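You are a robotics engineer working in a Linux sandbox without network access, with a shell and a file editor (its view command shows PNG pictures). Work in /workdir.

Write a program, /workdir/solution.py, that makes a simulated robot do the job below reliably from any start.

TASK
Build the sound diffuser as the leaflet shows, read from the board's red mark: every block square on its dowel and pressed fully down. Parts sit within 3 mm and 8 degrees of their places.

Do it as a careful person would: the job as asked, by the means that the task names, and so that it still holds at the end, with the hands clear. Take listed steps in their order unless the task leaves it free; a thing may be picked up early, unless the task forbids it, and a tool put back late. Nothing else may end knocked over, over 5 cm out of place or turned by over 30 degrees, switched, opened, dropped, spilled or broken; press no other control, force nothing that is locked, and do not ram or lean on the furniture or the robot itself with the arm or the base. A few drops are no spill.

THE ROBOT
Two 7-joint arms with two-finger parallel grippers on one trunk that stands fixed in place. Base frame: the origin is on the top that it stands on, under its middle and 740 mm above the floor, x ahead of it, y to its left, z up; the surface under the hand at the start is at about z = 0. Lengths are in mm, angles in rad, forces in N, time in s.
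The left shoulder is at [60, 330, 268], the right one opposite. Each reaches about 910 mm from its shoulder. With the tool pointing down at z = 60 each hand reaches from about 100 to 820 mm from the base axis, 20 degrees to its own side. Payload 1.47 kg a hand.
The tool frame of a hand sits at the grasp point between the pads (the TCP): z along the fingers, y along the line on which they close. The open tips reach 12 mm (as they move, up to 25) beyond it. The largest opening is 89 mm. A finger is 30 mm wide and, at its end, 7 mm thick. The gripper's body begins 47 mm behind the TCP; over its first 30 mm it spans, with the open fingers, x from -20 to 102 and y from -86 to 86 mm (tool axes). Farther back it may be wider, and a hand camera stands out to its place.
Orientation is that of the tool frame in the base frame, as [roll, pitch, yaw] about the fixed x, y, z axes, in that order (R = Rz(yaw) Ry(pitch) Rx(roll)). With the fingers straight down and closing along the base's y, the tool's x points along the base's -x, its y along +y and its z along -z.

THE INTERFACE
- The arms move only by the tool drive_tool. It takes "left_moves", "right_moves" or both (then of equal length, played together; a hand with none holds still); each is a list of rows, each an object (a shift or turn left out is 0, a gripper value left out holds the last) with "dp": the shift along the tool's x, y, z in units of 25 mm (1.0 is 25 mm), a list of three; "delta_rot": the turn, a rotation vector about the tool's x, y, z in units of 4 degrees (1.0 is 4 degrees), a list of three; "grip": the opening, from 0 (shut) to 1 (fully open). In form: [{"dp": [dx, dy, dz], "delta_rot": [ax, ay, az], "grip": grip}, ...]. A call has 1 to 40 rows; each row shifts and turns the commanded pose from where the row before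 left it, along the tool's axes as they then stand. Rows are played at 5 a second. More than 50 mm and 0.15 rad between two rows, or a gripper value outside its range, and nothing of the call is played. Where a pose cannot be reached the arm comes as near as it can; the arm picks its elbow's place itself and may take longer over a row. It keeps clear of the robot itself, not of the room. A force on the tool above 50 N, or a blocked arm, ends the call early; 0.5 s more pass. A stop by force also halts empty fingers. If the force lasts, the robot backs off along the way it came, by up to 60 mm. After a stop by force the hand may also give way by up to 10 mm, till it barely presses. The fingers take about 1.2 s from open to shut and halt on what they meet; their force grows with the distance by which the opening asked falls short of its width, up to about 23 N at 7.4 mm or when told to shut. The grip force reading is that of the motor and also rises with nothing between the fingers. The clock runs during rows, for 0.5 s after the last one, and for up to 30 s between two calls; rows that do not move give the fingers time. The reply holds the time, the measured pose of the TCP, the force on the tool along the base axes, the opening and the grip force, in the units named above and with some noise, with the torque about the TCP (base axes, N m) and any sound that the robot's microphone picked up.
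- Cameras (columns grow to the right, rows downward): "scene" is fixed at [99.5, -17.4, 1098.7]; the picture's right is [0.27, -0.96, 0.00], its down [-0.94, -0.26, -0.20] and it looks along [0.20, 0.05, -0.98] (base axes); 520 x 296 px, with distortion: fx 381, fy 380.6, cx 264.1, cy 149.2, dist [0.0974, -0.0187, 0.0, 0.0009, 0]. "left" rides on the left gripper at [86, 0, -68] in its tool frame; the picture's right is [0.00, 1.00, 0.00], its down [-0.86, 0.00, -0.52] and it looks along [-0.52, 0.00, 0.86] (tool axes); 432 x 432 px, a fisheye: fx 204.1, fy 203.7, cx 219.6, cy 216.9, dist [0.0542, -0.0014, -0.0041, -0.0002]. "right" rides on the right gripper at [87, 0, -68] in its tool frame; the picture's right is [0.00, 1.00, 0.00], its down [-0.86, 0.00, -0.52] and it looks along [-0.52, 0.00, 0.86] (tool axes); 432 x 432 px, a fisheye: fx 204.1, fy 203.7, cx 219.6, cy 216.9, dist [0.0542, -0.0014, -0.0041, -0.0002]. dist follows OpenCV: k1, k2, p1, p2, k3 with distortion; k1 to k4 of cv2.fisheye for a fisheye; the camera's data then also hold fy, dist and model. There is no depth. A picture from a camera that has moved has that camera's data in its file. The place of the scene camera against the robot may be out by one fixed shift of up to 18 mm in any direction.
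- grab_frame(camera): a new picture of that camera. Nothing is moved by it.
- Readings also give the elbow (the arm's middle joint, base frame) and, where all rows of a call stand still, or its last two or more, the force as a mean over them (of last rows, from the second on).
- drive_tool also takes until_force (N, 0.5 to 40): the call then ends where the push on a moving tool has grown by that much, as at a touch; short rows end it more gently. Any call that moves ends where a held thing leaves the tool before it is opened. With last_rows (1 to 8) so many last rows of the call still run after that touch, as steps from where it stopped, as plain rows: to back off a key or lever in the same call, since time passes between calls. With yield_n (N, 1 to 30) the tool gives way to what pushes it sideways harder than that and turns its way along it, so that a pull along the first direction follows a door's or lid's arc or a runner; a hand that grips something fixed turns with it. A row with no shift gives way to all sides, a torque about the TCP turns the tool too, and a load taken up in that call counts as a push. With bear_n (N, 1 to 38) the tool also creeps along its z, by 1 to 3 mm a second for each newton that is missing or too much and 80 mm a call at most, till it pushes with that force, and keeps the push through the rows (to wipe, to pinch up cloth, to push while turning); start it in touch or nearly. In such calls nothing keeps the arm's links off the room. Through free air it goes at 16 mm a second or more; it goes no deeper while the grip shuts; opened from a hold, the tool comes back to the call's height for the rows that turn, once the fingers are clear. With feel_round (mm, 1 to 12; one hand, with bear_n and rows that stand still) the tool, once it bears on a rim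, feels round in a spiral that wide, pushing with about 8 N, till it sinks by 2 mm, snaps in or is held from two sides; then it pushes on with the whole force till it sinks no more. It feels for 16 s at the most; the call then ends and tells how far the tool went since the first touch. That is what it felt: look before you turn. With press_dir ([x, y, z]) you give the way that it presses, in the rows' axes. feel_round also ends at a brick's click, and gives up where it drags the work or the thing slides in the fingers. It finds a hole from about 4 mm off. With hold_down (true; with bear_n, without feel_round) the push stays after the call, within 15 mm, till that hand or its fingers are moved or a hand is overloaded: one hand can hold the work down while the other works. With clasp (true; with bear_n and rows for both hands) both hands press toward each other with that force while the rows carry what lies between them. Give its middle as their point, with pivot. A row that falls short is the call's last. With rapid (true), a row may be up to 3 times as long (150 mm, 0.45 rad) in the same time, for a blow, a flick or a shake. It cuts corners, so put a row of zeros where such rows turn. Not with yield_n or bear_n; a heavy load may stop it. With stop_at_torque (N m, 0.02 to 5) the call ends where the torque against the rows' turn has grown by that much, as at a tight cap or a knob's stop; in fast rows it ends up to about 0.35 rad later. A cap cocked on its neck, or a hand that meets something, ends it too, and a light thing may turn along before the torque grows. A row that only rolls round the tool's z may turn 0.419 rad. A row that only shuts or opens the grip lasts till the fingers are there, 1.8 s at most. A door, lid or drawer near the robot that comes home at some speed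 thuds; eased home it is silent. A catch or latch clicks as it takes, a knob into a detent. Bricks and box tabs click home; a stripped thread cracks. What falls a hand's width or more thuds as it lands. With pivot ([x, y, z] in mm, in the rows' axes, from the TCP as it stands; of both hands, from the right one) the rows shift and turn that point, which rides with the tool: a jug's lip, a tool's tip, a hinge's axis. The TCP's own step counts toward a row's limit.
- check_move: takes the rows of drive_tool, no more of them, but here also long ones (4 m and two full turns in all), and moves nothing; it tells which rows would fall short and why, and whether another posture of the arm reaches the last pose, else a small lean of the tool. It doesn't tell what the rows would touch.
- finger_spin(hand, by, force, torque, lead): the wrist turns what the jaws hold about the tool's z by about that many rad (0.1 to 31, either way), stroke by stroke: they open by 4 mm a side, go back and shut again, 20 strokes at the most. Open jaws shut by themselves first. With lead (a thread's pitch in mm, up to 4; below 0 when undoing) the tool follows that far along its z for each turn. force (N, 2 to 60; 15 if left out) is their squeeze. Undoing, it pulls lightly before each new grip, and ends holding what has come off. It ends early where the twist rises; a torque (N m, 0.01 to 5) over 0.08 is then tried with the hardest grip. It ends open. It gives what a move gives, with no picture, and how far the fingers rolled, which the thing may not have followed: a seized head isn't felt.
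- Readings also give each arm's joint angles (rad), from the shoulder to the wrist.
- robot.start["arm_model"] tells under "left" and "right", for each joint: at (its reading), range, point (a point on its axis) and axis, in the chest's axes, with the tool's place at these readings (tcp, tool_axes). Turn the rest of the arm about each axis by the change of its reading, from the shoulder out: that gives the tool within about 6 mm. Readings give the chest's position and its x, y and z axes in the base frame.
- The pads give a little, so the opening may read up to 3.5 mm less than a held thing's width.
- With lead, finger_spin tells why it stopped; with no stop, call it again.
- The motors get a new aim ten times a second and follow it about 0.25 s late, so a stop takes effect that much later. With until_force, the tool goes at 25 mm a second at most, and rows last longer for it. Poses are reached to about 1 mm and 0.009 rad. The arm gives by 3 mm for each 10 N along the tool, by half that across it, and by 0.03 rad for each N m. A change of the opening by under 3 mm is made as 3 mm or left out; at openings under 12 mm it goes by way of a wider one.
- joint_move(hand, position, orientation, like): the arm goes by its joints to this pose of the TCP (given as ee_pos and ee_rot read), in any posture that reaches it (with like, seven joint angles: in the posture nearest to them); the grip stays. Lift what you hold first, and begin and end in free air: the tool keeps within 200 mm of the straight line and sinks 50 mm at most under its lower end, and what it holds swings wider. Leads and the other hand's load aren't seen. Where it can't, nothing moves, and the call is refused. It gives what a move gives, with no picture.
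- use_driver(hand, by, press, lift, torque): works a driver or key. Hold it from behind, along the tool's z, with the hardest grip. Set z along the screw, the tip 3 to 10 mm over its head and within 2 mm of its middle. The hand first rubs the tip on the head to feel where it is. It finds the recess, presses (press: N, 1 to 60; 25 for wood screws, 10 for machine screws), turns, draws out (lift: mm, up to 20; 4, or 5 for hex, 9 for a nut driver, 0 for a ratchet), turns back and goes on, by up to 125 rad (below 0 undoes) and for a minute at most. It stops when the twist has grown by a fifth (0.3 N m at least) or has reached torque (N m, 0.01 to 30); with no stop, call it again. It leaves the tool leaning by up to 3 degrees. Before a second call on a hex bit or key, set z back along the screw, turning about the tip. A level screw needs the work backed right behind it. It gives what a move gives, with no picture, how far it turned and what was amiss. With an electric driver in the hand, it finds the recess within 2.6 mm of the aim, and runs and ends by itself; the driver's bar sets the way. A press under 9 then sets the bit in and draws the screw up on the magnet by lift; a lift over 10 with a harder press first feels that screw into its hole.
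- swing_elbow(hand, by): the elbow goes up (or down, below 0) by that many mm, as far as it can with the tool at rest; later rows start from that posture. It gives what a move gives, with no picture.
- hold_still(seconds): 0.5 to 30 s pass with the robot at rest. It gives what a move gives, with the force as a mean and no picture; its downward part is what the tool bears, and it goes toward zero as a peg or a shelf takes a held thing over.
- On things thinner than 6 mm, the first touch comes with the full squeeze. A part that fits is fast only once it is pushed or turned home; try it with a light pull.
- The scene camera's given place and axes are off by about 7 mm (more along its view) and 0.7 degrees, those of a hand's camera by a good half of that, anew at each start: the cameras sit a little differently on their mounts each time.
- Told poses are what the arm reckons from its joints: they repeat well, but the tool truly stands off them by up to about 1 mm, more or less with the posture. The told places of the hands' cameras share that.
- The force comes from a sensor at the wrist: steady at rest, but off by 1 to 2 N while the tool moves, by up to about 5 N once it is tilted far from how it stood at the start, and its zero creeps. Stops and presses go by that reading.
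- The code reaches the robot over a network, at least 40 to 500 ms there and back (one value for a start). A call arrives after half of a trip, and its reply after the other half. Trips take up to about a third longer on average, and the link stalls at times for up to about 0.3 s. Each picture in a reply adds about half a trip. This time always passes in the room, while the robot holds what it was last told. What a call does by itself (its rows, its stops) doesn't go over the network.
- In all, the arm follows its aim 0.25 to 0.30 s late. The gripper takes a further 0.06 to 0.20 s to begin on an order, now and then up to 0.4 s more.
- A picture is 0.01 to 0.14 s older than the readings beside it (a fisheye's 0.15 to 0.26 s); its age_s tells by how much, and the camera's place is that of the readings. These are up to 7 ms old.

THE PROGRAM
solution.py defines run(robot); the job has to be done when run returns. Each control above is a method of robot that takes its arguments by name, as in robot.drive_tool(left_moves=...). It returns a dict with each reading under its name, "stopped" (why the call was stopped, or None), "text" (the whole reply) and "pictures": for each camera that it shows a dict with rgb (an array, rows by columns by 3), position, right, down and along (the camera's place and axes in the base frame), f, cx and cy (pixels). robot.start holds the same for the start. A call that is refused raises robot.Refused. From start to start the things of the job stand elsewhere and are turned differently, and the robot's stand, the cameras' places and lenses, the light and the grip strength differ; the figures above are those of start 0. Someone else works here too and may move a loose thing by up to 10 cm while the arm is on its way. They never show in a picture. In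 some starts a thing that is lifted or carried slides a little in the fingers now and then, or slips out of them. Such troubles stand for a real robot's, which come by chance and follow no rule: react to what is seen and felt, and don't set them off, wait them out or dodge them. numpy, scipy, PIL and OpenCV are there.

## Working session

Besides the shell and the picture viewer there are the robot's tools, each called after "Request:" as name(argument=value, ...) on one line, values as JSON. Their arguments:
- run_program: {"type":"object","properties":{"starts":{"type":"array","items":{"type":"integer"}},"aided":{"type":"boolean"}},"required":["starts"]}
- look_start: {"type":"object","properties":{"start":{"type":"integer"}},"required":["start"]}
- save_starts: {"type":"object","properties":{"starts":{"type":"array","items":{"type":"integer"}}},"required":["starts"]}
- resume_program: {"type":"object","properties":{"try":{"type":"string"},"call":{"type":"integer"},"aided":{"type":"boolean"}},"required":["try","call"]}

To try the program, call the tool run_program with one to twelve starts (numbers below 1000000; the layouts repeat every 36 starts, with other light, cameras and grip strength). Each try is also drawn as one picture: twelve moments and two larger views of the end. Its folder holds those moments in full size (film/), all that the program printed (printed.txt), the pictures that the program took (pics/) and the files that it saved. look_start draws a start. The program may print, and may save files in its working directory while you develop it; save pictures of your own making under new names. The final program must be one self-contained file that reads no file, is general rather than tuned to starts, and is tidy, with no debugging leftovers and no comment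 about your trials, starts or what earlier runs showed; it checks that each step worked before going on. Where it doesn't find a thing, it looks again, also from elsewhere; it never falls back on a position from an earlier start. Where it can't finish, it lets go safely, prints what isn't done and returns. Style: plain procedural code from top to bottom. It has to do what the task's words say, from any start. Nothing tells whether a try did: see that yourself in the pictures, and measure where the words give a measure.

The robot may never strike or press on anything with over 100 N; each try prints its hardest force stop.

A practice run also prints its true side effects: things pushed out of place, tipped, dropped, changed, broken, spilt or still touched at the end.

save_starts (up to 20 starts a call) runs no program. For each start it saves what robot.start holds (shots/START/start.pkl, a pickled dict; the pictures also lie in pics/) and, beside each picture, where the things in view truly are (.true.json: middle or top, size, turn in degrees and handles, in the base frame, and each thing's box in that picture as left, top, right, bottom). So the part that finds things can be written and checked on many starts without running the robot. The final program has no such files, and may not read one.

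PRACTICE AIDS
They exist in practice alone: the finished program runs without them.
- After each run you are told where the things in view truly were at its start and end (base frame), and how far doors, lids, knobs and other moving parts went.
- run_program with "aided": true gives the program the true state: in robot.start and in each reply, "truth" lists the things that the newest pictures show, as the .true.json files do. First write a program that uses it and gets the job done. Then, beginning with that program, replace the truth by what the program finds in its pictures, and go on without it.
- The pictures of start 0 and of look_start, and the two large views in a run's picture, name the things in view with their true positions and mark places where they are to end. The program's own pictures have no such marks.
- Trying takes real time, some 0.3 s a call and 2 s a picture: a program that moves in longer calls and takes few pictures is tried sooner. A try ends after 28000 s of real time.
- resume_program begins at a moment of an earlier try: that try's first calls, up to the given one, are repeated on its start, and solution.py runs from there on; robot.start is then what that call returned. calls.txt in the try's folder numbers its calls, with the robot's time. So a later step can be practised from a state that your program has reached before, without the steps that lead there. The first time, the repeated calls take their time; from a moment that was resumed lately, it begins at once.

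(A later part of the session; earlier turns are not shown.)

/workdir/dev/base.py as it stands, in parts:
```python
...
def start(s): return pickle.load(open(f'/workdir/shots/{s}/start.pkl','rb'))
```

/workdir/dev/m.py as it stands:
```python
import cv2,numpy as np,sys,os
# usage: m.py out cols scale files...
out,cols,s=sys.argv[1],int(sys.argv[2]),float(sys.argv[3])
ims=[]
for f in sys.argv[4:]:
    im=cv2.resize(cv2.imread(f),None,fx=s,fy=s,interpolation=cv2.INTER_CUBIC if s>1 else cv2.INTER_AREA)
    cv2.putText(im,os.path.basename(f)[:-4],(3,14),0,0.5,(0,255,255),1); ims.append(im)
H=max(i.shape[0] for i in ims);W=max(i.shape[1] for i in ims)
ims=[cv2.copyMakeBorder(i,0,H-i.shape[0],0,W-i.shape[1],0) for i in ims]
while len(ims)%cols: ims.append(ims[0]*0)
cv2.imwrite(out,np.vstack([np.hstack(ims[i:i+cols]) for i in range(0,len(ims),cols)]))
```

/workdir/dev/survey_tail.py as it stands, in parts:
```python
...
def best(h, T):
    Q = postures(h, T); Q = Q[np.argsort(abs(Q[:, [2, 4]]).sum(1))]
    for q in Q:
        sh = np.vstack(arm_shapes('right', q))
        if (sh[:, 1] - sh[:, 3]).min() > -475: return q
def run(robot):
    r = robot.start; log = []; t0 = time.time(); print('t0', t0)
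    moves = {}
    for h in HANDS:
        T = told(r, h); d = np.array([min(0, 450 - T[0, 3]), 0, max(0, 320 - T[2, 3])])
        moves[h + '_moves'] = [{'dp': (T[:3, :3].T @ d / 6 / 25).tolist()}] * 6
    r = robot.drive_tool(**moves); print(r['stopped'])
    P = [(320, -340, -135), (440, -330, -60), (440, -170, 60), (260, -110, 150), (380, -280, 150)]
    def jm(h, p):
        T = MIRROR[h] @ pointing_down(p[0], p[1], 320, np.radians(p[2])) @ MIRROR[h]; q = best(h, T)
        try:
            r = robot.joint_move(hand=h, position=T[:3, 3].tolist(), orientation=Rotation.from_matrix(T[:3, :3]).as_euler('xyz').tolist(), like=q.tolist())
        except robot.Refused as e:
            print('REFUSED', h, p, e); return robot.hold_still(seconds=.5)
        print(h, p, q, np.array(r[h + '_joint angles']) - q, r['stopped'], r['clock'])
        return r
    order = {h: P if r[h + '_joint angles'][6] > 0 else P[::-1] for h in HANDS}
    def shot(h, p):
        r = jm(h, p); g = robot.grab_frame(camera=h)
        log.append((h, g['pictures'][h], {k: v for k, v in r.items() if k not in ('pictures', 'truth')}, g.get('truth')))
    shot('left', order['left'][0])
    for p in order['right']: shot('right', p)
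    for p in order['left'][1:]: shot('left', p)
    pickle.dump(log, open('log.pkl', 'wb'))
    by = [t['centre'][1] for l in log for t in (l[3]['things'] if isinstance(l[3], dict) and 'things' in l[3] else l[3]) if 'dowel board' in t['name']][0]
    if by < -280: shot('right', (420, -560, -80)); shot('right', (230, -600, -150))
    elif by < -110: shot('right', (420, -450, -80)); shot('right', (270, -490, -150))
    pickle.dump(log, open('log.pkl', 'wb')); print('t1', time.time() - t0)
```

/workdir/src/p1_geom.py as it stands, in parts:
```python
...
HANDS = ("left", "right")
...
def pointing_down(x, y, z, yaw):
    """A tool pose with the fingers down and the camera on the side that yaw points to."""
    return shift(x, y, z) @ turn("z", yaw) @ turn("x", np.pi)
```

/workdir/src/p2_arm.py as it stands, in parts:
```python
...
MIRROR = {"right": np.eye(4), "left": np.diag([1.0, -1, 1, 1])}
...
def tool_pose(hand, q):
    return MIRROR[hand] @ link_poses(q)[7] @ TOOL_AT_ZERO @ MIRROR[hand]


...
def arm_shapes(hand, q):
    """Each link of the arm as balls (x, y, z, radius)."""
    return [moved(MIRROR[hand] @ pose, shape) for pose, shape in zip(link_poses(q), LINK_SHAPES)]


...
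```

View /workdir/runs/008_start47/film.png

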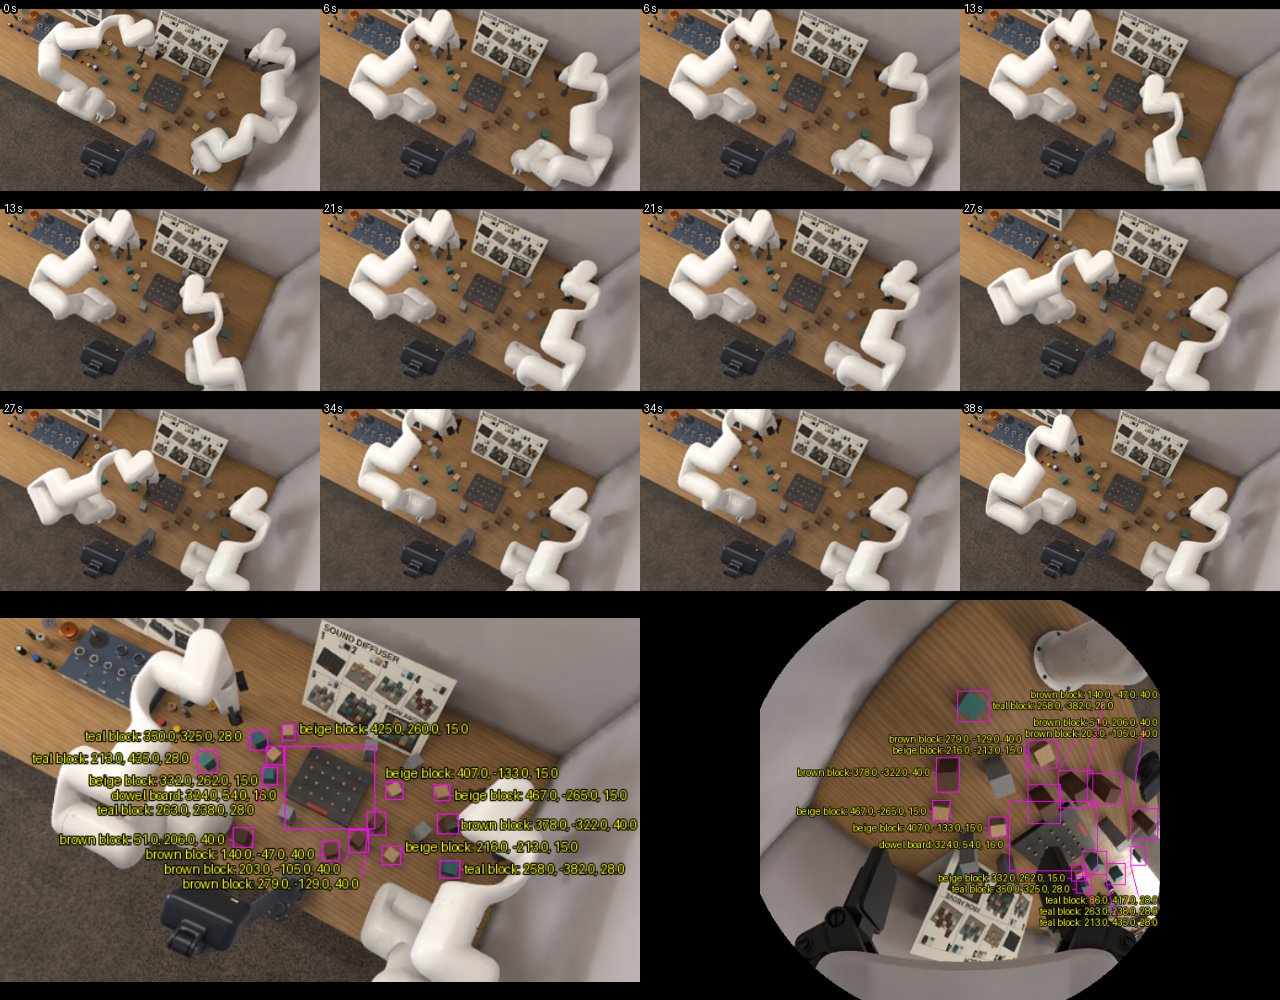

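```bash
cd /workdir; head -c 2500 runs/008_start47/calls.txt; ls runs/008_start47 runs/008_start47/pics; python3 -c "
import pickle
l=pickle.load(open('runs/008_start47/log.pkl','rb'))
print(l[0][2]); print(l[0][3]); print({k:v for k,v in l[0][1].items() if k!='rgb'})"
```

```text
1 3.1 s drive_tool
2 5.7 s joint_move
3 6.1 s grab_frame
4 9.9 s joint_move
5 10.3 s grab_frame
6 12.9 s joint_move
7 13.4 s grab_frame
8 17.0 s joint_move
9 17.4 s grab_frame
10 20.7 s joint_move
11 21.1 s grab_frame
12 23.8 s joint_move
13 24.2 s grab_frame
14 26.8 s joint_move
15 27.2 s grab_frame
16 30.8 s joint_move
17 31.2 s grab_frame
18 34.4 s joint_move
19 34.8 s grab_frame
20 37.6 s joint_move
21 37.9 s grab_frame
runs/008_start47:
calls.txt
film
film.png
log.pkl
pics
printed.txt
solution.py

runs/008_start47/pics:
000_left.json
000_left.png
000_right.json
000_right.png
000_scene.json
000_scene.png
004_left.json
004_left.png
006_right.json
006_right.png
009_right.json
009_right.png
011_right.json
011_right.png
014_right.json
014_right.png
016_right.json
016_right.png
019_left.json
019_left.png
021_left.json
021_left.png
024_left.json
024_left.png
026_left.json
026_left.png
{'stopped': None, 'text': 'clock: 5.7\nleft_ee_pos: [379.7, 280.3, 319.5]\nleft_ee_rot: [-3.138, 0.002, -2.62]\nleft_contact_force: [-0.3, 0.0, 0.0]\nleft_wrist_torque: [-0.01, -0.05, 0.01]\nleft_opening: 89.0\nleft_finger_force: 0.0\nleft_joint angles: [0.176, -0.534, -0.017, 2.274, -0.007, 1.398, -2.457]\nleft_elbow: [-41.9, 349.1, 546.9]\nright_ee_pos: [487.8, -326.0, 299.0]\nright_ee_rot: [-3.126, 0.007, -3.136]\nright_contact_force: [-0.2, 0.1, -0.1]\nright_wrist_torque: [0.0, -0.03, 0.01]\nright_opening: 89.0\nright_finger_force: 0.0\nright_joint angles: [-1.983, 0.361, 2.157, 2.019, -0.323, 1.335, -2.864]\nright_elbow: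 [69.9, -416.9, 552.1]\nchest position: [-0.0, -0.0, 268.1]\nchest axes: [[1.0, 0.0, 0.0], [0.0, 1.0, 0.0], [0.0, 0.0, 1.0]]\nhardest press of base, trunk or arm so far: 47 N\nstops so far: 1', 'clock': 5.7, 'left_ee_pos': [379.7, 280.3, 319.5], 'left_ee_rot': [-3.138, 0.002, -2.62], 'left_contact_force': [-0.3, 0.0, 0.0], 'left_wrist_torque': [-0.01, -0.05, 0.01], 'left_opening': 89.0, 'left_finger_force': 0.0, 'left_joint angles': [0.176, -0.534, -0.017, 2.274, -0.007, 1.398, -2.457], 'left_elbow': [-41.9, 349.1, 546.9], 'right_ee_pos': [487.8, -326.0, 299.0], 'right_ee_rot': [-3.126, 0.007, -3.136], 'right_contact_force': [-0.2, 0.1, -0.1], 'right_wrist_torque': [0.0, -0.03, 0.01], 'right_opening': 89.0, 'right_finger_force': 0.0, 'right_joint angles': [-1.983, 0.361, 2.157, 2.019, -0.323, 1.335, -2.864], 'right_elbow': [69.9, -416.9, 552.1], 'chest position': [-0.0, -0.0, 268.1], 'chest axes': [[1.0, 0.0, 0.0], [0.0, 1.0, 0.0], [0.0, 0.0, 1.0]], 'hardest press of base, trunk or arm so far': '47 N', 'stops so far': 1}
[{'name': 'dowel board', 'centre': [324.0, 54.0, 16.0], 'size': [220.0, 190.0, 32.0], 'yaw': -90.0, 'tilt': 0, 'foot_top_z': [0.0, 32.0]}, {'name': 'beige block', 'centre': [425.0, 260.0, 15.0], 'size': [37.0, 37.0, 30.0], 'yaw': 32.0, 'tilt': 0, 'foot_top_z': [0.0, 30.0]}, {'name': 'beige block', 'centre': [467.0, -265.0, 15.0], 'size': [37.0, 37.0, 30.0], 'yaw': 129.0, 'tilt': 0, 'foot_top_z': [0.0, 30.0]}, {'name': 'beige block', 'centre': [332.0, 262.0, 15.0], 'size': [37.0, 37.0, 30.0], 'yaw': -14.0, 'tilt': 0, 'foot_top_z': [0.0, 30.0]}, {'name': 'beige block', 'centre': [216.0, -213.0, 15.0], 'size': [37.0, 37.0, 30.0], 'yaw': 80.0, 'tilt': 0, 'foot_top_z': [0.0, 30.0]}, {'name': 'beige block', 'centre': [407.0, -133.0, 15.0], 'size': [37.0, 37.0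, 30.0], 'yaw': -126.0, 'tilt': 0, 'foot_top_z': [0.0, 30.0]}, {'name': 'teal block', 'centre': [86.0, 417.0, 28.0], 'size': [37.0, 37.0, 55.0], 'yaw': 165.0, 'tilt': 0, 'foot_top_z': [0.0, 55.0]}, {'name': 'teal block', 'centre': [258.0, -382.0, 28.0], 'size': [37.0, 37.0, 55.0], 'yaw': 102.0, 'tilt': 0, 'foot_top_z': [0.0, 55.0]}, {'name': 'teal block', 'centre': [263.0, 238.0, 28.0], 'size': [37.0, 37.0, 55.0], 'yaw': 117.0, 'tilt': 0, 'foot_top_z': [0.0, 55.0]}, {'name': 'teal block', 'centre': [350.0, 325.0, 28.0], 'size': [37.0, 37.0, 55.0], 'yaw': -126.0, 'tilt': 0, 'foot_top_z': [0.0, 55.0]}, {'name': 'teal block', 'centre': [213.0, 435.0, 28.0], 'size': [37.0, 37.0, 55.0], 'yaw': 68.0, 'tilt': 0, 'foot_top_z': [0.0, 55.0]}, {'name': 'brown block', 'centre': [203.0, -105.0, 40.0], 'size': [37.0, 37.0, 80.0], 'yaw': 169.0, 'tilt': 0, 'foot_top_z': [0.0, 80.0]}, {'name': 'brown block', 'centre': [51.0, 206.0, 40.0], 'size': [37.0, 37.0, 80.0], 'yaw': -173.0, 'tilt': 0, 'foot_top_z': [0.0, 80.0]}, {'name': 'brown block', 'centre': [140.0, -47.0, 40.0], 'size': [37.0, 37.0, 80.0], 'yaw': 131.0, 'tilt': 0, 'foot_top_z': [0.0, 80.0]}, {'name': 'brown block', 'centre': [378.0, -322.0, 40.0], 'size': [37.0, 37.0, 80.0], 'yaw': 138.0, 'tilt': 0, 'foot_top_z': [0.0, 80.0]}, {'name': 'brown block', 'centre': [279.0, -129.0, 40.0], 'size': [37.0, 37.0, 80.0], 'yaw': -11.0, 'tilt': 0, 'foot_top_z': [0.0, 80.0]}]
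{'position': array([305.1, 236.2, 387.2]), 'right': array([-0.4979,  0.8672, -0.0048]), 'down': array([0.739 , 0.4272, 0.5209]), 'along': array([ 0.4538,  0.2558, -0.8536]), 'f': 204.1, 'cx': 219.6, 'cy': 216.9, 'fy': 203.7, 'dist': array([ 0.0542, -0.0014, -0.0041, -0.0002]), 'model': 'fisheye', 'age_s': 0.22}
```

```bash
cd /workdir && python3 - <<'EOF'
s=open('dev/survey_tail.py').read()
a=s.index("    moves = {}"); b=s.index("    P = [")
s=s[:a]+s[b:]
s=s.replace("> -475: return q","> min(-475, -abs(T[1,3]) - 130): return q")
s=s.replace("        print(h, p, q, np.array(r[h + '_joint angles']) - q, r['stopped'], r['clock'])\n","        if r['stopped']: print(h, p, r['stopped'])\n")
open('dev/survey_tail.py','w').write(s)
EOF
cat src/p1_geom.py src/p2_arm.py dev/survey_tail.py > solution.py; cat > dev/t2.py <<'EOF'
exec(open('solution.py').read())
q=np.array([-1.983, 0.361, 2.157, 2.019, -0.323, 1.335, -2.864]); print([ (s[:,1]-s[:,3]).min() for s in arm_shapes('right',q)])
P = [(320, -340, -135), (380, -280, 150)]
for s in range(36):
    r=pickle.load(open(f'shots/{s}/start.pkl','rb')); o=[]
    for h in HANDS:
        q0=np.array(r[h+'_joint angles']); p=P[0] if q0[6]>0 else P[1]
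        q=best(h,MIRROR[h] @ pointing_down(p[0], p[1], 320, np.radians(p[2])) @ MIRROR[h])
        S=[np.vstack(arm_shapes(h,x)) for x in np.linspace(q0,q,12)]; G=[tool_pose(h,x)[:3,3] for x in np.linspace(q0,q,12)]
        if h=='right': o+=[round((S[0][:,1]-S[0][:,3]).min()),round(min((x[:,1]-x[:,3]).min() for x in S))]
        o+=[(np.max(G,0)-G[0])[0].round(),(np.min(G,0)-G[0])[2].round()]
    print(s,o)
EOF
python3 dev/t2.py | sed 's/np.float64//g'
```

```text
[(-376.0), (-408.04720448052774), (-442.72503117705867), (-532.6963374709742), (-529.7415085192938), (-448.9203738620329), (-385.94166401502315)]
0 [(35.0), (-26.0), -417, -465, (0.0), (0.0)]
1 [(0.0), (0.0), -654, -654, (0.0), (-32.0)]
2 [(0.0), (0.0), -455, -455, (0.0), (0.0)]
3 [(2.0), (-22.0), -518, -519, (16.0), (0.0)]
4 [(0.0), (0.0), -401, -485, (0.0), (0.0)]
5 [(4.0), (0.0), -581, -588, (0.0), (0.0)]
6 [(3.0), (-32.0), -752, -752, (151.0), (0.0)]
7 [(38.0), (-16.0), -564, -564, (0.0), (-22.0)]
8 [(11.0), (0.0), -509, -509, (0.0), (0.0)]
9 [(0.0), (0.0), -411, -465, (0.0), (0.0)]
10 [(0.0), (0.0), -560, -563, (0.0), (0.0)]
11 [(0.0), (0.0), -401, -485, (0.0), (0.0)]
12 [(0.0), (0.0), -396, -465, (0.0), (0.0)]
13 [(37.0), (-32.0), -411, -465, (0.0), (0.0)]
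14 [(0.0), (-16.0), -455, -483, (0.0), (0.0)]
15 [(0.0), (0.0), -393, -465, (0.0), (0.0)]
16 [(13.0), (-27.0), -569, -569, (0.0), (0.0)]
17 [(36.0), (-14.0), -487, -493, (13.0), (0.0)]
18 [(0.0), (0.0), -537, -540, (0.0), (0.0)]
19 [(0.0), (-32.0), -378, -466, (34.0), (0.0)]
20 [(11.0), (0.0), -468, -468, (0.0), (-33.0)]
21 [(2.0), (-26.0), -623, -623, (20.0), (0.0)]
22 [(0.0), (0.0), -584, -585, (0.0), (0.0)]
23 [(12.0), (-24.0), -543, -543, (0.0), (0.0)]
24 [(10.0), (0.0), -399, -489, (0.0), (0.0)]
25 [(1.0), (0.0), -752, -752, (151.0), (0.0)]
26 [(0.0), (0.0), -506, -520, (0.0), (0.0)]
27 [(0.0), (0.0), -547, -547, (0.0), (0.0)]
28 [(0.0), (-4.0), -473, -483, (12.0), (-20.0)]
29 [(0.0), (0.0), -468, -468, (0.0), (0.0)]
30 [(28.0), (0.0), -773, -773, (262.0), (-9.0)]
31 [(0.0), (0.0), -510, -511, (15.0), (-32.0)]
32 [(0.0), (-9.0), -437, -469, (13.0), (-10.0)]
33 [(45.0), (-25.0), -467, -482, (12.0), (-8.0)]
34 [(39.0), (-24.0), -393, -465, (0.0), (0.0)]
35 [(0.0), (0.0), -609, -609, (2.0), (-7.0)]
```

Request:
run_program(starts=[37,38,39,40,41,42,43,44,45,46,48,49], aided=true)

```text
start 37: the program ran to its end; ended at 40 s after 24 calls; force stops 0; side effects: none; picture: runs/009_start37/film.png
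truly, at the start (base frame, mm): dowel board middle [356.0, -159.0, 16.0], turned -92.0 degrees; beige block middle [466.0, 113.0, 15.0], turned 40.0 degrees; beige block middle [473.0, -444.0, 15.0], turned 14.0 degrees; beige block middle [372.0, 11.0, 15.0], turned 101.0 degrees; beige block middle [179.0, -178.0, 15.0], turned 150.0 degrees; beige block middle [211.0, -265.0, 15.0], turned 38.0 degrees; teal block middle [338.0, 229.0, 28.0], turned 85.0 degrees; teal block middle [298.0, -325.0, 28.0], turned -95.0 degrees; teal block middle [202.0, -84.0, 28.0], turned 106.0 degrees; teal block middle [287.0, 149.0, 28.0], turned 171.0 degrees; teal block middle [251.0, 5.0, 28.0], turned 89.0 degrees; brown block middle [109.0, -184.0, 40.0], turned -51.0 degrees; brown block middle [466.0, 4.0, 40.0], turned 157.0 degrees; brown block middle [556.0, -414.0, 40.0], turned -22.0 degrees; brown block middle [183.0, -445.0, 40.0], turned -169.0 degrees; brown block middle [250.0, -436.0, 40.0], turned 118.0 degrees
truly, at the end (base frame, mm): dowel board middle [356.0, -159.0, 16.0], turned -92.0 degrees; beige block middle [466.0, 113.0, 15.0], turned 40.0 degrees; beige block middle [473.0, -444.0, 15.0], turned 14.0 degrees; beige block middle [372.0, 11.0, 15.0], turned 101.0 degrees; beige block middle [179.0, -178.0, 15.0], turned 150.0 degrees; beige block middle [211.0, -265.0, 15.0], turned 38.0 degrees; teal block middle [338.0, 229.0, 28.0], turned 85.0 degrees; teal block middle [298.0, -325.0, 28.0], turned -95.0 degrees; teal block middle [202.0, -84.0, 28.0], turned 106.0 degrees; teal block middle [287.0, 149.0, 28.0], turned 171.0 degrees; teal block middle [251.0, 5.0, 28.0], turned 89.0 degrees; brown block middle [109.0, -184.0, 40.0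], turned -51.0 degrees; brown block middle [466.0, 4.0, 40.0], turned 157.0 degrees; brown block middle [556.0, -414.0, 40.0], turned -22.0 degrees; brown block middle [183.0, -445.0, 40.0], turned -169.0 degrees; brown block middle [250.0, -436.0, 40.0], turned 118.0 degrees
t0 1798071295.2521148
t1 38.78774976730347

start 38: the program ran to its end; ended at 37 s after 24 calls; force stops 0; side effects: none; picture: runs/009_start38/film.png
truly, at the start (base frame, mm): dowel board middle [343.0, -140.0, 16.0], turned -90.0 degrees; beige block middle [410.0, -300.0, 15.0], turned 13.0 degrees; beige block middle [484.0, -141.0, 15.0], turned 148.0 degrees; beige block middle [389.0, 253.0, 15.0], turned 101.0 degrees; beige block middle [196.0, -246.0, 15.0], turned 75.0 degrees; beige block middle [162.0, -103.0, 15.0], turned -154.0 degrees; teal block middle [393.0, 136.0, 28.0], turned -132.0 degrees; teal block middle [199.0, -449.0, 28.0], turned 118.0 degrees; teal block middle [194.0, -39.0, 28.0], turned 175.0 degrees; teal block middle [270.0, 54.0, 28.0], turned -116.0 degrees; teal block middle [275.0, 172.0, 28.0], turned 67.0 degrees; brown block middle [364.0, -409.0, 40.0], turned 167.0 degrees; brown block middle [161.0, 232.0, 40.0], turned 162.0 degrees; brown block middle [335.0, -317.0, 40.0], turned 141.0 degrees; brown block middle [119.0, -232.0, 40.0], turned -128.0 degrees; brown block middle [260.0, -425.0, 40.0], turned -5.0 degrees
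truly, at the end (base frame, mm): dowel board middle [343.0, -140.0, 16.0], turned -90.0 degrees; beige block middle [410.0, -300.0, 15.0], turned 13.0 degrees; beige block middle [484.0, -141.0, 15.0], turned 148.0 degrees; beige block middle [389.0, 253.0, 15.0], turned 101.0 degrees; beige block middle [196.0, -246.0, 15.0], turned 75.0 degrees; beige block middle [162.0, -103.0, 15.0], turned -154.0 degrees; teal block middle [393.0, 136.0, 28.0], turned -132.0 degrees; teal block middle [199.0, -449.0, 28.0], turned 118.0 degrees; teal block middle [194.0, -39.0, 28.0], turned 175.0 degrees; teal block middle [270.0, 54.0, 28.0], turned -116.0 degrees; teal block middle [275.0, 172.0, 28.0], turned 67.0 degrees; brown block middle [364.0, -409.0, 40.0], turned 167.0 degrees; brown block middle [161.0, 232.0, 40.0], turned 162.0 degrees; brown block middle [335.0, -317.0, 40.0], turned 141.0 degrees; brown block middle [119.0, -232.0, 40.0], turned -128.0 degrees; brown block middle [260.0, -425.0, 40.0], turned -5.0 degrees
t0 1798071256.8056223
t1 36.1945595741272

start 39: the program ran to its end; ended at 25 s after 20 calls; force stops 0; side effects: none; picture: runs/009_start39/film.png
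truly, at the start (base frame, mm): dowel board middle [266.0, -14.0, 16.0], turned 0.0 degrees; beige block middle [569.0, 249.0, 15.0], turned 76.0 degrees; beige block middle [492.0, -163.0, 15.0], turned -156.0 degrees; beige block middle [446.0, 186.0, 15.0], turned -91.0 degrees; beige block middle [435.0, -240.0, 15.0], turned 94.0 degrees; beige block middle [247.0, -174.0, 15.0], turned -161.0 degrees; teal block middle [80.0, 236.0, 28.0], turned -89.0 degrees; teal block middle [382.0, -162.0, 28.0], turned 155.0 degrees; teal block middle [147.0, 144.0, 28.0], turned -40.0 degrees; teal block middle [302.0, 295.0, 28.0], turned 169.0 degrees; teal block middle [295.0, 167.0, 28.0], turned 114.0 degrees; brown block middle [608.0, -333.0, 40.0], turned 144.0 degrees; brown block middle [393.0, 301.0, 40.0], turned -90.0 degrees; brown block middle [473.0, -329.0, 40.0], turned 83.0 degrees; brown block middle [288.0, -425.0, 40.0], turned -60.0 degrees; brown block middle [253.0, -266.0, 40.0], turned -169.0 degrees
truly, at the end (base frame, mm): dowel board middle [266.0, -14.0, 16.0], turned 0.0 degrees; beige block middle [569.0, 249.0, 15.0], turned 76.0 degrees; beige block middle [492.0, -163.0, 15.0], turned -156.0 degrees; beige block middle [446.0, 186.0, 15.0], turned -91.0 degrees; beige block middle [435.0, -240.0, 15.0], turned 94.0 degrees; beige block middle [247.0, -174.0, 15.0], turned -161.0 degrees; teal block middle [80.0, 236.0, 28.0], turned -89.0 degrees; teal block middle [382.0, -162.0, 28.0], turned 155.0 degrees; teal block middle [147.0, 144.0, 28.0], turned -40.0 degrees; teal block middle [302.0, 295.0, 28.0], turned 169.0 degrees; teal block middle [295.0, 167.0, 28.0], turned 114.0 degrees; brown block middle [608.0, -333.0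, 40.0], turned 144.0 degrees; brown block middle [393.0, 301.0, 40.0], turned -90.0 degrees; brown block middle [473.0, -329.0, 40.0], turned 83.0 degrees; brown block middle [288.0, -425.0, 40.0], turned -60.0 degrees; brown block middle [253.0, -266.0, 40.0], turned -169.0 degrees
t0 1798071273.0369968
t1 26.816935777664185

start 40: the program ran to its end; ended at 28 s after 20 calls; force stops 0; side effects: none; picture: runs/009_start40/film.png
truly, at the start (base frame, mm): dowel board middle [362.0, 103.0, 16.0], turned -90.0 degrees; beige block middle [470.0, 416.0, 15.0], turned 88.0 degrees; beige block middle [350.0, -117.0, 15.0], turned 89.0 degrees; beige block middle [219.0, 283.0, 15.0], turned -103.0 degrees; beige block middle [404.0, -51.0, 15.0], turned -171.0 degrees; beige block middle [333.0, -308.0, 15.0], turned 59.0 degrees; teal block middle [422.0, 266.0, 28.0], turned 43.0 degrees; teal block middle [214.0, -26.0, 28.0], turned 130.0 degrees; teal block middle [553.0, 397.0, 28.0], turned 132.0 degrees; teal block middle [210.0, 436.0, 28.0], turned -36.0 degrees; teal block middle [150.0, 376.0, 28.0], turned 128.0 degrees; brown block middle [162.0, 172.0, 40.0], turned -29.0 degrees; brown block middle [326.0, 396.0, 40.0], turned -58.0 degrees; brown block middle [213.0, 79.0, 40.0], turned 29.0 degrees; brown block middle [110.0, -89.0, 40.0], turned 149.0 degrees; brown block middle [286.0, -92.0, 40.0], turned -164.0 degrees
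truly, at the end (base frame, mm): dowel board middle [362.0, 103.0, 16.0], turned -90.0 degrees; beige block middle [470.0, 416.0, 15.0], turned 88.0 degrees; beige block middle [350.0, -117.0, 15.0], turned 89.0 degrees; beige block middle [219.0, 283.0, 15.0], turned -103.0 degrees; beige block middle [404.0, -51.0, 15.0], turned -171.0 degrees; beige block middle [333.0, -308.0, 15.0], turned 59.0 degrees; teal block middle [422.0, 266.0, 28.0], turned 43.0 degrees; teal block middle [214.0, -26.0, 28.0], turned 130.0 degrees; teal block middle [553.0, 397.0, 28.0], turned 132.0 degrees; teal block middle [210.0, 436.0, 28.0], turned -36.0 degrees; teal block middle [150.0, 376.0, 28.0], turned 128.0 degrees; brown block middle [162.0, 172.0, 40.0], turned -29.0 degrees; brown block middle [326.0, 396.0, 40.0], turned -58.0 degrees; brown block middle [213.0, 79.0, 40.0], turned 29.0 degrees; brown block middle [110.0, -89.0, 40.0], turned 149.0 degrees; brown block middle [286.0, -92.0, 40.0], turned -164.0 degrees
t0 1798071295.304673
t1 28.152312994003296

start 41: the program ran to its end; ended at 33 s after 24 calls; force stops 0; side effects: none; picture: runs/009_start41/film.png
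truly, at the start (base frame, mm): dowel board middle [343.0, -340.0, 16.0], turned -90.0 degrees; beige block middle [123.0, -255.0, 15.0], turned -168.0 degrees; beige block middle [390.0, -763.0, 15.0], turned -127.0 degrees; beige block middle [434.0, 2.0, 15.0], turned -127.0 degrees; beige block middle [432.0, -546.0, 15.0], turned 158.0 degrees; beige block middle [280.0, -638.0, 15.0], turned 2.0 degrees; teal block middle [355.0, -119.0, 28.0], turned -118.0 degrees; teal block middle [178.0, -524.0, 28.0], turned 62.0 degrees; teal block middle [158.0, -435.0, 28.0], turned -141.0 degrees; teal block middle [259.0, -142.0, 28.0], turned 170.0 degrees; teal block middle [487.0, -461.0, 28.0], turned 139.0 degrees; brown block middle [50.0, -616.0, 40.0], turned 162.0 degrees; brown block middle [153.0, -92.0, 40.0], turned 31.0 degrees; brown block middle [93.0, -537.0, 40.0], turned -146.0 degrees; brown block middle [315.0, -526.0, 40.0], turned 91.0 degrees; brown block middle [280.0, -766.0, 40.0], turned 39.0 degrees
truly, at the end (base frame, mm): dowel board middle [343.0, -340.0, 16.0], turned -90.0 degrees; beige block middle [123.0, -255.0, 15.0], turned -168.0 degrees; beige block middle [390.0, -763.0, 15.0], turned -127.0 degrees; beige block middle [434.0, 2.0, 15.0], turned -127.0 degrees; beige block middle [432.0, -546.0, 15.0], turned 158.0 degrees; beige block middle [280.0, -638.0, 15.0], turned 2.0 degrees; teal block middle [355.0, -119.0, 28.0], turned -118.0 degrees; teal block middle [178.0, -524.0, 28.0], turned 62.0 degrees; teal block middle [158.0, -435.0, 28.0], turned -141.0 degrees; teal block middle [259.0, -142.0, 28.0], turned 170.0 degrees; teal block middle [487.0, -461.0, 28.0], turned 139.0 degrees; brown block middle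 [50.0, -616.0, 40.0], turned 162.0 degrees; brown block middle [153.0, -92.0, 40.0], turned 31.0 degrees; brown block middle [93.0, -537.0, 40.0], turned -146.0 degrees; brown block middle [315.0, -526.0, 40.0], turned 91.0 degrees; brown block middle [280.0, -766.0, 40.0], turned 39.0 degrees
t0 1798071278.665234
t1 33.672648906707764

start 42: the program ran to its end; ended at 31 s after 24 calls; force stops 0; side effects: none; picture: runs/009_start42/film.png
truly, at the start (base frame, mm): dowel board middle [289.0, -336.0, 16.0], turned 3.0 degrees; beige block middle [406.0, -32.0, 15.0], turned 33.0 degrees; beige block middle [349.0, -486.0, 15.0], turned 137.0 degrees; beige block middle [141.0, 44.0, 15.0], turned -68.0 degrees; beige block middle [204.0, -560.0, 15.0], turned 131.0 degrees; beige block middle [429.0, -519.0, 15.0], turned -38.0 degrees; teal block middle [335.0, -166.0, 28.0], turned 35.0 degrees; teal block middle [476.0, -589.0, 28.0], turned -56.0 degrees; teal block middle [295.0, -102.0, 28.0], turned 106.0 degrees; teal block middle [307.0, -21.0, 28.0], turned 165.0 degrees; teal block middle [151.0, -134.0, 28.0], turned -118.0 degrees; brown block middle [395.0, -740.0, 40.0], turned -38.0 degrees; brown block middle [476.0, -279.0, 40.0], turned -92.0 degrees; brown block middle [493.0, -444.0, 40.0], turned -128.0 degrees; brown block middle [456.0, -359.0, 40.0], turned -18.0 degrees; brown block middle [88.0, -552.0, 40.0], turned 41.0 degrees
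truly, at the end (base frame, mm): dowel board middle [289.0, -336.0, 16.0], turned 3.0 degrees; beige block middle [406.0, -32.0, 15.0], turned 33.0 degrees; beige block middle [349.0, -486.0, 15.0], turned 137.0 degrees; beige block middle [141.0, 44.0, 15.0], turned -68.0 degrees; beige block middle [204.0, -560.0, 15.0], turned 131.0 degrees; beige block middle [429.0, -519.0, 15.0], turned -38.0 degrees; teal block middle [335.0, -166.0, 28.0], turned 35.0 degrees; teal block middle [476.0, -589.0, 28.0], turned -56.0 degrees; teal block middle [295.0, -102.0, 28.0], turned 106.0 degrees; teal block middle [307.0, -21.0, 28.0], turned 165.0 degrees; teal block middle [151.0, -134.0, 28.0], turned -118.0 degrees; brown block middle [395.0, -740.0, 40.0], turned -38.0 degrees; brown block middle [476.0, -279.0, 40.0], turned -92.0 degrees; brown block middle [493.0, -444.0, 40.0], turned -128.0 degrees; brown block middle [456.0, -359.0, 40.0], turned -18.0 degrees; brown block middle [88.0, -552.0, 40.0], turned 41.0 degrees
t0 1798071257.160705
t1 34.67296004295349

start 43: the program ran to its end; ended at 31 s after 24 calls; force stops 0; side effects: none; picture: runs/009_start43/film.png
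truly, at the start (base frame, mm): dowel board middle [300.0, -299.0, 16.0], turned -89.0 degrees; beige block middle [393.0, -18.0, 15.0], turned -112.0 degrees; beige block middle [396.0, -503.0, 15.0], turned 153.0 degrees; beige block middle [333.0, 117.0, 15.0], turned -12.0 degrees; beige block middle [13.0, -584.0, 15.0], turned 45.0 degrees; beige block middle [82.0, -194.0, 15.0], turned 166.0 degrees; teal block middle [259.0, -5.0, 28.0], turned 178.0 degrees; teal block middle [372.0, -656.0, 28.0], turned -80.0 degrees; teal block middle [264.0, -121.0, 28.0], turned -1.0 degrees; teal block middle [134.0, -96.0, 28.0], turned 59.0 degrees; teal block middle [171.0, -9.0, 28.0], turned 147.0 degrees; brown block middle [320.0, -529.0, 40.0], turned 171.0 degrees; brown block middle [441.0, -124.0, 40.0], turned -137.0 degrees; brown block middle [230.0, -509.0, 40.0], turned -71.0 degrees; brown block middle [82.0, -498.0, 40.0], turned -145.0 degrees; brown block middle [249.0, -633.0, 40.0], turned 153.0 degrees
truly, at the end (base frame, mm): dowel board middle [300.0, -299.0, 16.0], turned -89.0 degrees; beige block middle [393.0, -18.0, 15.0], turned -112.0 degrees; beige block middle [396.0, -503.0, 15.0], turned 153.0 degrees; beige block middle [333.0, 117.0, 15.0], turned -12.0 degrees; beige block middle [13.0, -584.0, 15.0], turned 45.0 degrees; beige block middle [82.0, -194.0, 15.0], turned 166.0 degrees; teal block middle [259.0, -5.0, 28.0], turned 178.0 degrees; teal block middle [372.0, -656.0, 28.0], turned -80.0 degrees; teal block middle [264.0, -121.0, 28.0], turned -1.0 degrees; teal block middle [134.0, -96.0, 28.0], turned 59.0 degrees; teal block middle [171.0, -9.0, 28.0], turned 147.0 degrees; brown block middle [320.0, -529.0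, 40.0], turned 171.0 degrees; brown block middle [441.0, -124.0, 40.0], turned -137.0 degrees; brown block middle [230.0, -509.0, 40.0], turned -71.0 degrees; brown block middle [82.0, -498.0, 40.0], turned -145.0 degrees; brown block middle [249.0, -633.0, 40.0], turned 153.0 degrees
t0 1798071293.3896015
t1 31.454206943511963

start 44: the program ran to its end; ended at 35 s after 24 calls; force stops 0; side effects: none; picture: runs/009_start44/film.png
truly, at the start (base frame, mm): dowel board middle [332.0, -330.0, 16.0], turned -97.0 degrees; beige block middle [148.0, -433.0, 15.0], turned 61.0 degrees; beige block middle [455.0, -617.0, 15.0], turned -46.0 degrees; beige block middle [417.0, 27.0, 15.0], turned -117.0 degrees; beige block middle [248.0, -624.0, 15.0], turned 114.0 degrees; beige block middle [65.0, -561.0, 15.0], turned 88.0 degrees; teal block middle [348.0, 18.0, 28.0], turned -68.0 degrees; teal block middle [381.0, -519.0, 28.0], turned 52.0 degrees; teal block middle [172.0, -15.0, 28.0], turned -92.0 degrees; teal block middle [242.0, -30.0, 28.0], turned 28.0 degrees; teal block middle [468.0, -108.0, 28.0], turned 4.0 degrees; brown block middle [197.0, -547.0, 40.0], turned -68.0 degrees; brown block middle [520.0, 10.0, 40.0], turned -44.0 degrees; brown block middle [484.0, -287.0, 40.0], turned 148.0 degrees; brown block middle [474.0, -536.0, 40.0], turned 173.0 degrees; brown block middle [373.0, -648.0, 40.0], turned -166.0 degrees
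truly, at the end (base frame, mm): dowel board middle [332.0, -330.0, 16.0], turned -97.0 degrees; beige block middle [148.0, -433.0, 15.0], turned 61.0 degrees; beige block middle [455.0, -617.0, 15.0], turned -46.0 degrees; beige block middle [417.0, 27.0, 15.0], turned -117.0 degrees; beige block middle [248.0, -624.0, 15.0], turned 114.0 degrees; beige block middle [65.0, -561.0, 15.0], turned 88.0 degrees; teal block middle [348.0, 18.0, 28.0], turned -68.0 degrees; teal block middle [381.0, -519.0, 28.0], turned 52.0 degrees; teal block middle [172.0, -15.0, 28.0], turned -92.0 degrees; teal block middle [242.0, -30.0, 28.0], turned 28.0 degrees; teal block middle [468.0, -108.0, 28.0], turned 4.0 degrees; brown block middle [197.0, -547.0, 40.0], turned -68.0 degrees; brown block middle [520.0, 10.0, 40.0], turned -44.0 degrees; brown block middle [484.0, -287.0, 40.0], turned 148.0 degrees; brown block middle [474.0, -536.0, 40.0], turned 173.0 degrees; brown block middle [373.0, -648.0, 40.0], turned -166.0 degrees
t0 1798071297.4352255
t1 30.325445652008057

start 45: the program ran to its end; ended at 25 s after 20 calls; force stops 0; side effects: none; picture: runs/009_start45/film.png
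truly, at the start (base frame, mm): dowel board middle [381.0, 36.0, 16.0], turned -107.0 degrees; beige block middle [521.0, 356.0, 15.0], turned 3.0 degrees; beige block middle [247.0, -229.0, 15.0], turned 70.0 degrees; beige block middle [462.0, 300.0, 15.0], turned 169.0 degrees; beige block middle [450.0, -249.0, 15.0], turned -35.0 degrees; beige block middle [108.0, 12.0, 15.0], turned -86.0 degrees; teal block middle [316.0, 267.0, 28.0], turned -127.0 degrees; teal block middle [558.0, -259.0, 28.0], turned 179.0 degrees; teal block middle [428.0, 445.0, 28.0], turned -41.0 degrees; teal block middle [202.0, 228.0, 28.0], turned -165.0 degrees; teal block middle [392.0, 345.0, 28.0], turned 150.0 degrees; brown block middle [213.0, 32.0, 40.0], turned -126.0 degrees; brown block middle [173.0, 100.0, 40.0], turned -135.0 degrees; brown block middle [442.0, -156.0, 40.0], turned -157.0 degrees; brown block middle [377.0, -187.0, 40.0], turned 171.0 degrees; brown block middle [383.0, -329.0, 40.0], turned -39.0 degrees
truly, at the end (base frame, mm): dowel board middle [381.0, 36.0, 16.0], turned -107.0 degrees; beige block middle [521.0, 356.0, 15.0], turned 3.0 degrees; beige block middle [247.0, -229.0, 15.0], turned 70.0 degrees; beige block middle [462.0, 300.0, 15.0], turned 169.0 degrees; beige block middle [450.0, -249.0, 15.0], turned -35.0 degrees; beige block middle [108.0, 12.0, 15.0], turned -86.0 degrees; teal block middle [316.0, 267.0, 28.0], turned -127.0 degrees; teal block middle [558.0, -259.0, 28.0], turned 179.0 degrees; teal block middle [428.0, 445.0, 28.0], turned -41.0 degrees; teal block middle [202.0, 228.0, 28.0], turned -165.0 degrees; teal block middle [392.0, 345.0, 28.0], turned 150.0 degrees; brown block middle [213.0, 32.0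, 40.0], turned -126.0 degrees; brown block middle [173.0, 100.0, 40.0], turned -135.0 degrees; brown block middle [442.0, -156.0, 40.0], turned -157.0 degrees; brown block middle [377.0, -187.0, 40.0], turned 171.0 degrees; brown block middle [383.0, -329.0, 40.0], turned -39.0 degrees
t0 1798071255.5184095
t1 27.16339921951294

start 46: the program ran to its end; ended at 25 s after 20 calls; force stops 0; side effects: none; picture: runs/009_start46/film.png
truly, at the start (base frame, mm): dowel board middle [319.0, -42.0, 16.0], turned -86.0 degrees; beige block middle [342.0, 140.0, 15.0], turned -47.0 degrees; beige block middle [470.0, -399.0, 15.0], turned -103.0 degrees; beige block middle [472.0, 83.0, 15.0], turned 2.0 degrees; beige block middle [192.0, -274.0, 15.0], turned 101.0 degrees; beige block middle [166.0, -89.0, 15.0], turned 168.0 degrees; teal block middle [229.0, 159.0, 28.0], turned -69.0 degrees; teal block middle [500.0, -273.0, 28.0], turned -6.0 degrees; teal block middle [261.0, 293.0, 28.0], turned -148.0 degrees; teal block middle [394.0, 214.0, 28.0], turned 87.0 degrees; teal block middle [523.0, 256.0, 28.0], turned -125.0 degrees; brown block middle [301.0, -477.0, 40.0], turned 16.0 degrees; brown block middle [492.0, -57.0, 40.0], turned -91.0 degrees; brown block middle [463.0, -159.0, 40.0], turned 37.0 degrees; brown block middle [144.0, -199.0, 40.0], turned -143.0 degrees; brown block middle [304.0, -355.0, 40.0], turned 37.0 degrees
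truly, at the end (base frame, mm): dowel board middle [319.0, -42.0, 16.0], turned -86.0 degrees; beige block middle [342.0, 140.0, 15.0], turned -47.0 degrees; beige block middle [470.0, -399.0, 15.0], turned -103.0 degrees; beige block middle [472.0, 83.0, 15.0], turned 2.0 degrees; beige block middle [192.0, -274.0, 15.0], turned 101.0 degrees; beige block middle [166.0, -89.0, 15.0], turned 168.0 degrees; teal block middle [229.0, 159.0, 28.0], turned -69.0 degrees; teal block middle [500.0, -273.0, 28.0], turned -6.0 degrees; teal block middle [261.0, 293.0, 28.0], turned -148.0 degrees; teal block middle [394.0, 214.0, 28.0], turned 87.0 degrees; teal block middle [523.0, 256.0, 28.0], turned -125.0 degrees; brown block middle [301.0, -477.0, 40.0], turned 16.0 degrees; brown block middle [492.0, -57.0, 40.0], turned -91.0 degrees; brown block middle [463.0, -159.0, 40.0], turned 37.0 degrees; brown block middle [144.0, -199.0, 40.0], turned -143.0 degrees; brown block middle [304.0, -355.0, 40.0], turned 37.0 degrees
t0 1798071255.19905
t1 27.126580953598022

start 48: the program ran to its end; ended at 25 s after 20 calls; force stops 0; side effects: none; picture: runs/009_start48/film.png
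truly, at the start (base frame, mm): dowel board middle [391.0, 65.0, 16.0], turned -176.0 degrees; beige block middle [229.0, 250.0, 15.0], turned 27.0 degrees; beige block middle [335.0, -230.0, 15.0], turned 73.0 degrees; beige block middle [311.0, 430.0, 15.0], turned -131.0 degrees; beige block middle [523.0, -210.0, 15.0], turned 35.0 degrees; beige block middle [334.0, -297.0, 15.0], turned 18.0 degrees; teal block middle [196.0, 421.0, 28.0], turned -23.0 degrees; teal block middle [267.0, -214.0, 28.0], turned -159.0 degrees; teal block middle [78.0, 213.0, 28.0], turned 24.0 degrees; teal block middle [203.0, 123.0, 28.0], turned 88.0 degrees; teal block middle [126.0, -10.0, 28.0], turned 170.0 degrees; brown block middle [292.0, -126.0, 40.0], turned 12.0 degrees; brown block middle [483.0, 308.0, 40.0], turned -62.0 degrees; brown block middle [195.0, -150.0, 40.0], turned -57.0 degrees; brown block middle [228.0, -288.0, 40.0], turned 169.0 degrees; brown block middle [235.0, 44.0, 40.0], turned 2.0 degrees
truly, at the end (base frame, mm): dowel board middle [391.0, 65.0, 16.0], turned -176.0 degrees; beige block middle [229.0, 250.0, 15.0], turned 27.0 degrees; beige block middle [335.0, -230.0, 15.0], turned 73.0 degrees; beige block middle [311.0, 430.0, 15.0], turned -131.0 degrees; beige block middle [523.0, -210.0, 15.0], turned 35.0 degrees; beige block middle [334.0, -297.0, 15.0], turned 18.0 degrees; teal block middle [196.0, 421.0, 28.0], turned -23.0 degrees; teal block middle [267.0, -214.0, 28.0], turned -159.0 degrees; teal block middle [78.0, 213.0, 28.0], turned 24.0 degrees; teal block middle [203.0, 123.0, 28.0], turned 88.0 degrees; teal block middle [126.0, -10.0, 28.0], turned 170.0 degrees; brown block middle [292.0, -126.0, 40.0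], turned 12.0 degrees; brown block middle [483.0, 308.0, 40.0], turned -62.0 degrees; brown block middle [195.0, -150.0, 40.0], turned -57.0 degrees; brown block middle [228.0, -288.0, 40.0], turned 169.0 degrees; brown block middle [235.0, 44.0, 40.0], turned 2.0 degrees
t0 1798071274.7249372
t1 26.98980402946472

start 49: the program ran to its end; ended at 33 s after 20 calls; force stops 0; side effects: none; picture: runs/009_start49/film.png
truly, at the start (base frame, mm): dowel board middle [344.0, 61.0, 16.0], turned -88.0 degrees; beige block middle [493.0, 293.0, 15.0], turned -125.0 degrees; beige block middle [148.0, -121.0, 15.0], turned -121.0 degrees; beige block middle [192.0, 484.0, 15.0], turned -96.0 degrees; beige block middle [173.0, -191.0, 15.0], turned 120.0 degrees; beige block middle [192.0, -54.0, 15.0], turned 66.0 degrees; teal block middle [470.0, 394.0, 28.0], turned -100.0 degrees; teal block middle [372.0, -250.0, 28.0], turned -24.0 degrees; teal block middle [478.0, 199.0, 28.0], turned 6.0 degrees; teal block middle [272.0, 356.0, 28.0], turned -130.0 degrees; teal block middle [303.0, 471.0, 28.0], turned -17.0 degrees; brown block middle [339.0, -87.0, 40.0], turned -7.0 degrees; brown block middle [182.0, 287.0, 40.0], turned -175.0 degrees; brown block middle [265.0, -111.0, 40.0], turned 47.0 degrees; brown block middle [285.0, -239.0, 40.0], turned 92.0 degrees; brown block middle [472.0, -142.0, 40.0], turned -57.0 degrees
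truly, at the end (base frame, mm): dowel board middle [344.0, 61.0, 16.0], turned -88.0 degrees; beige block middle [493.0, 293.0, 15.0], turned -125.0 degrees; beige block middle [148.0, -121.0, 15.0], turned -121.0 degrees; beige block middle [192.0, 484.0, 15.0], turned -96.0 degrees; beige block middle [173.0, -191.0, 15.0], turned 120.0 degrees; beige block middle [192.0, -54.0, 15.0], turned 66.0 degrees; teal block middle [470.0, 394.0, 28.0], turned -100.0 degrees; teal block middle [372.0, -250.0, 28.0], turned -24.0 degrees; teal block middle [478.0, 199.0, 28.0], turned 6.0 degrees; teal block middle [272.0, 356.0, 28.0], turned -130.0 degrees; teal block middle [303.0, 471.0, 28.0], turned -17.0 degrees; brown block middle [339.0, -87.0, 40.0], turned -7.0 degrees; brown block middle [182.0, 287.0, 40.0], turned -175.0 degrees; brown block middle [265.0, -111.0, 40.0], turned 47.0 degrees; brown block middle [285.0, -239.0, 40.0], turned 92.0 degrees; brown block middle [472.0, -142.0, 40.0], turned -57.0 degrees
t0 1798071273.6394835
t1 30.19566512107849
```

```bash
cd /workdir; python3 dev/m.py v/a.png 4 1.1 runs/009_start43/pics/0{0[1-9],[1-3]?}_*.png
```

```text
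(no output)
```

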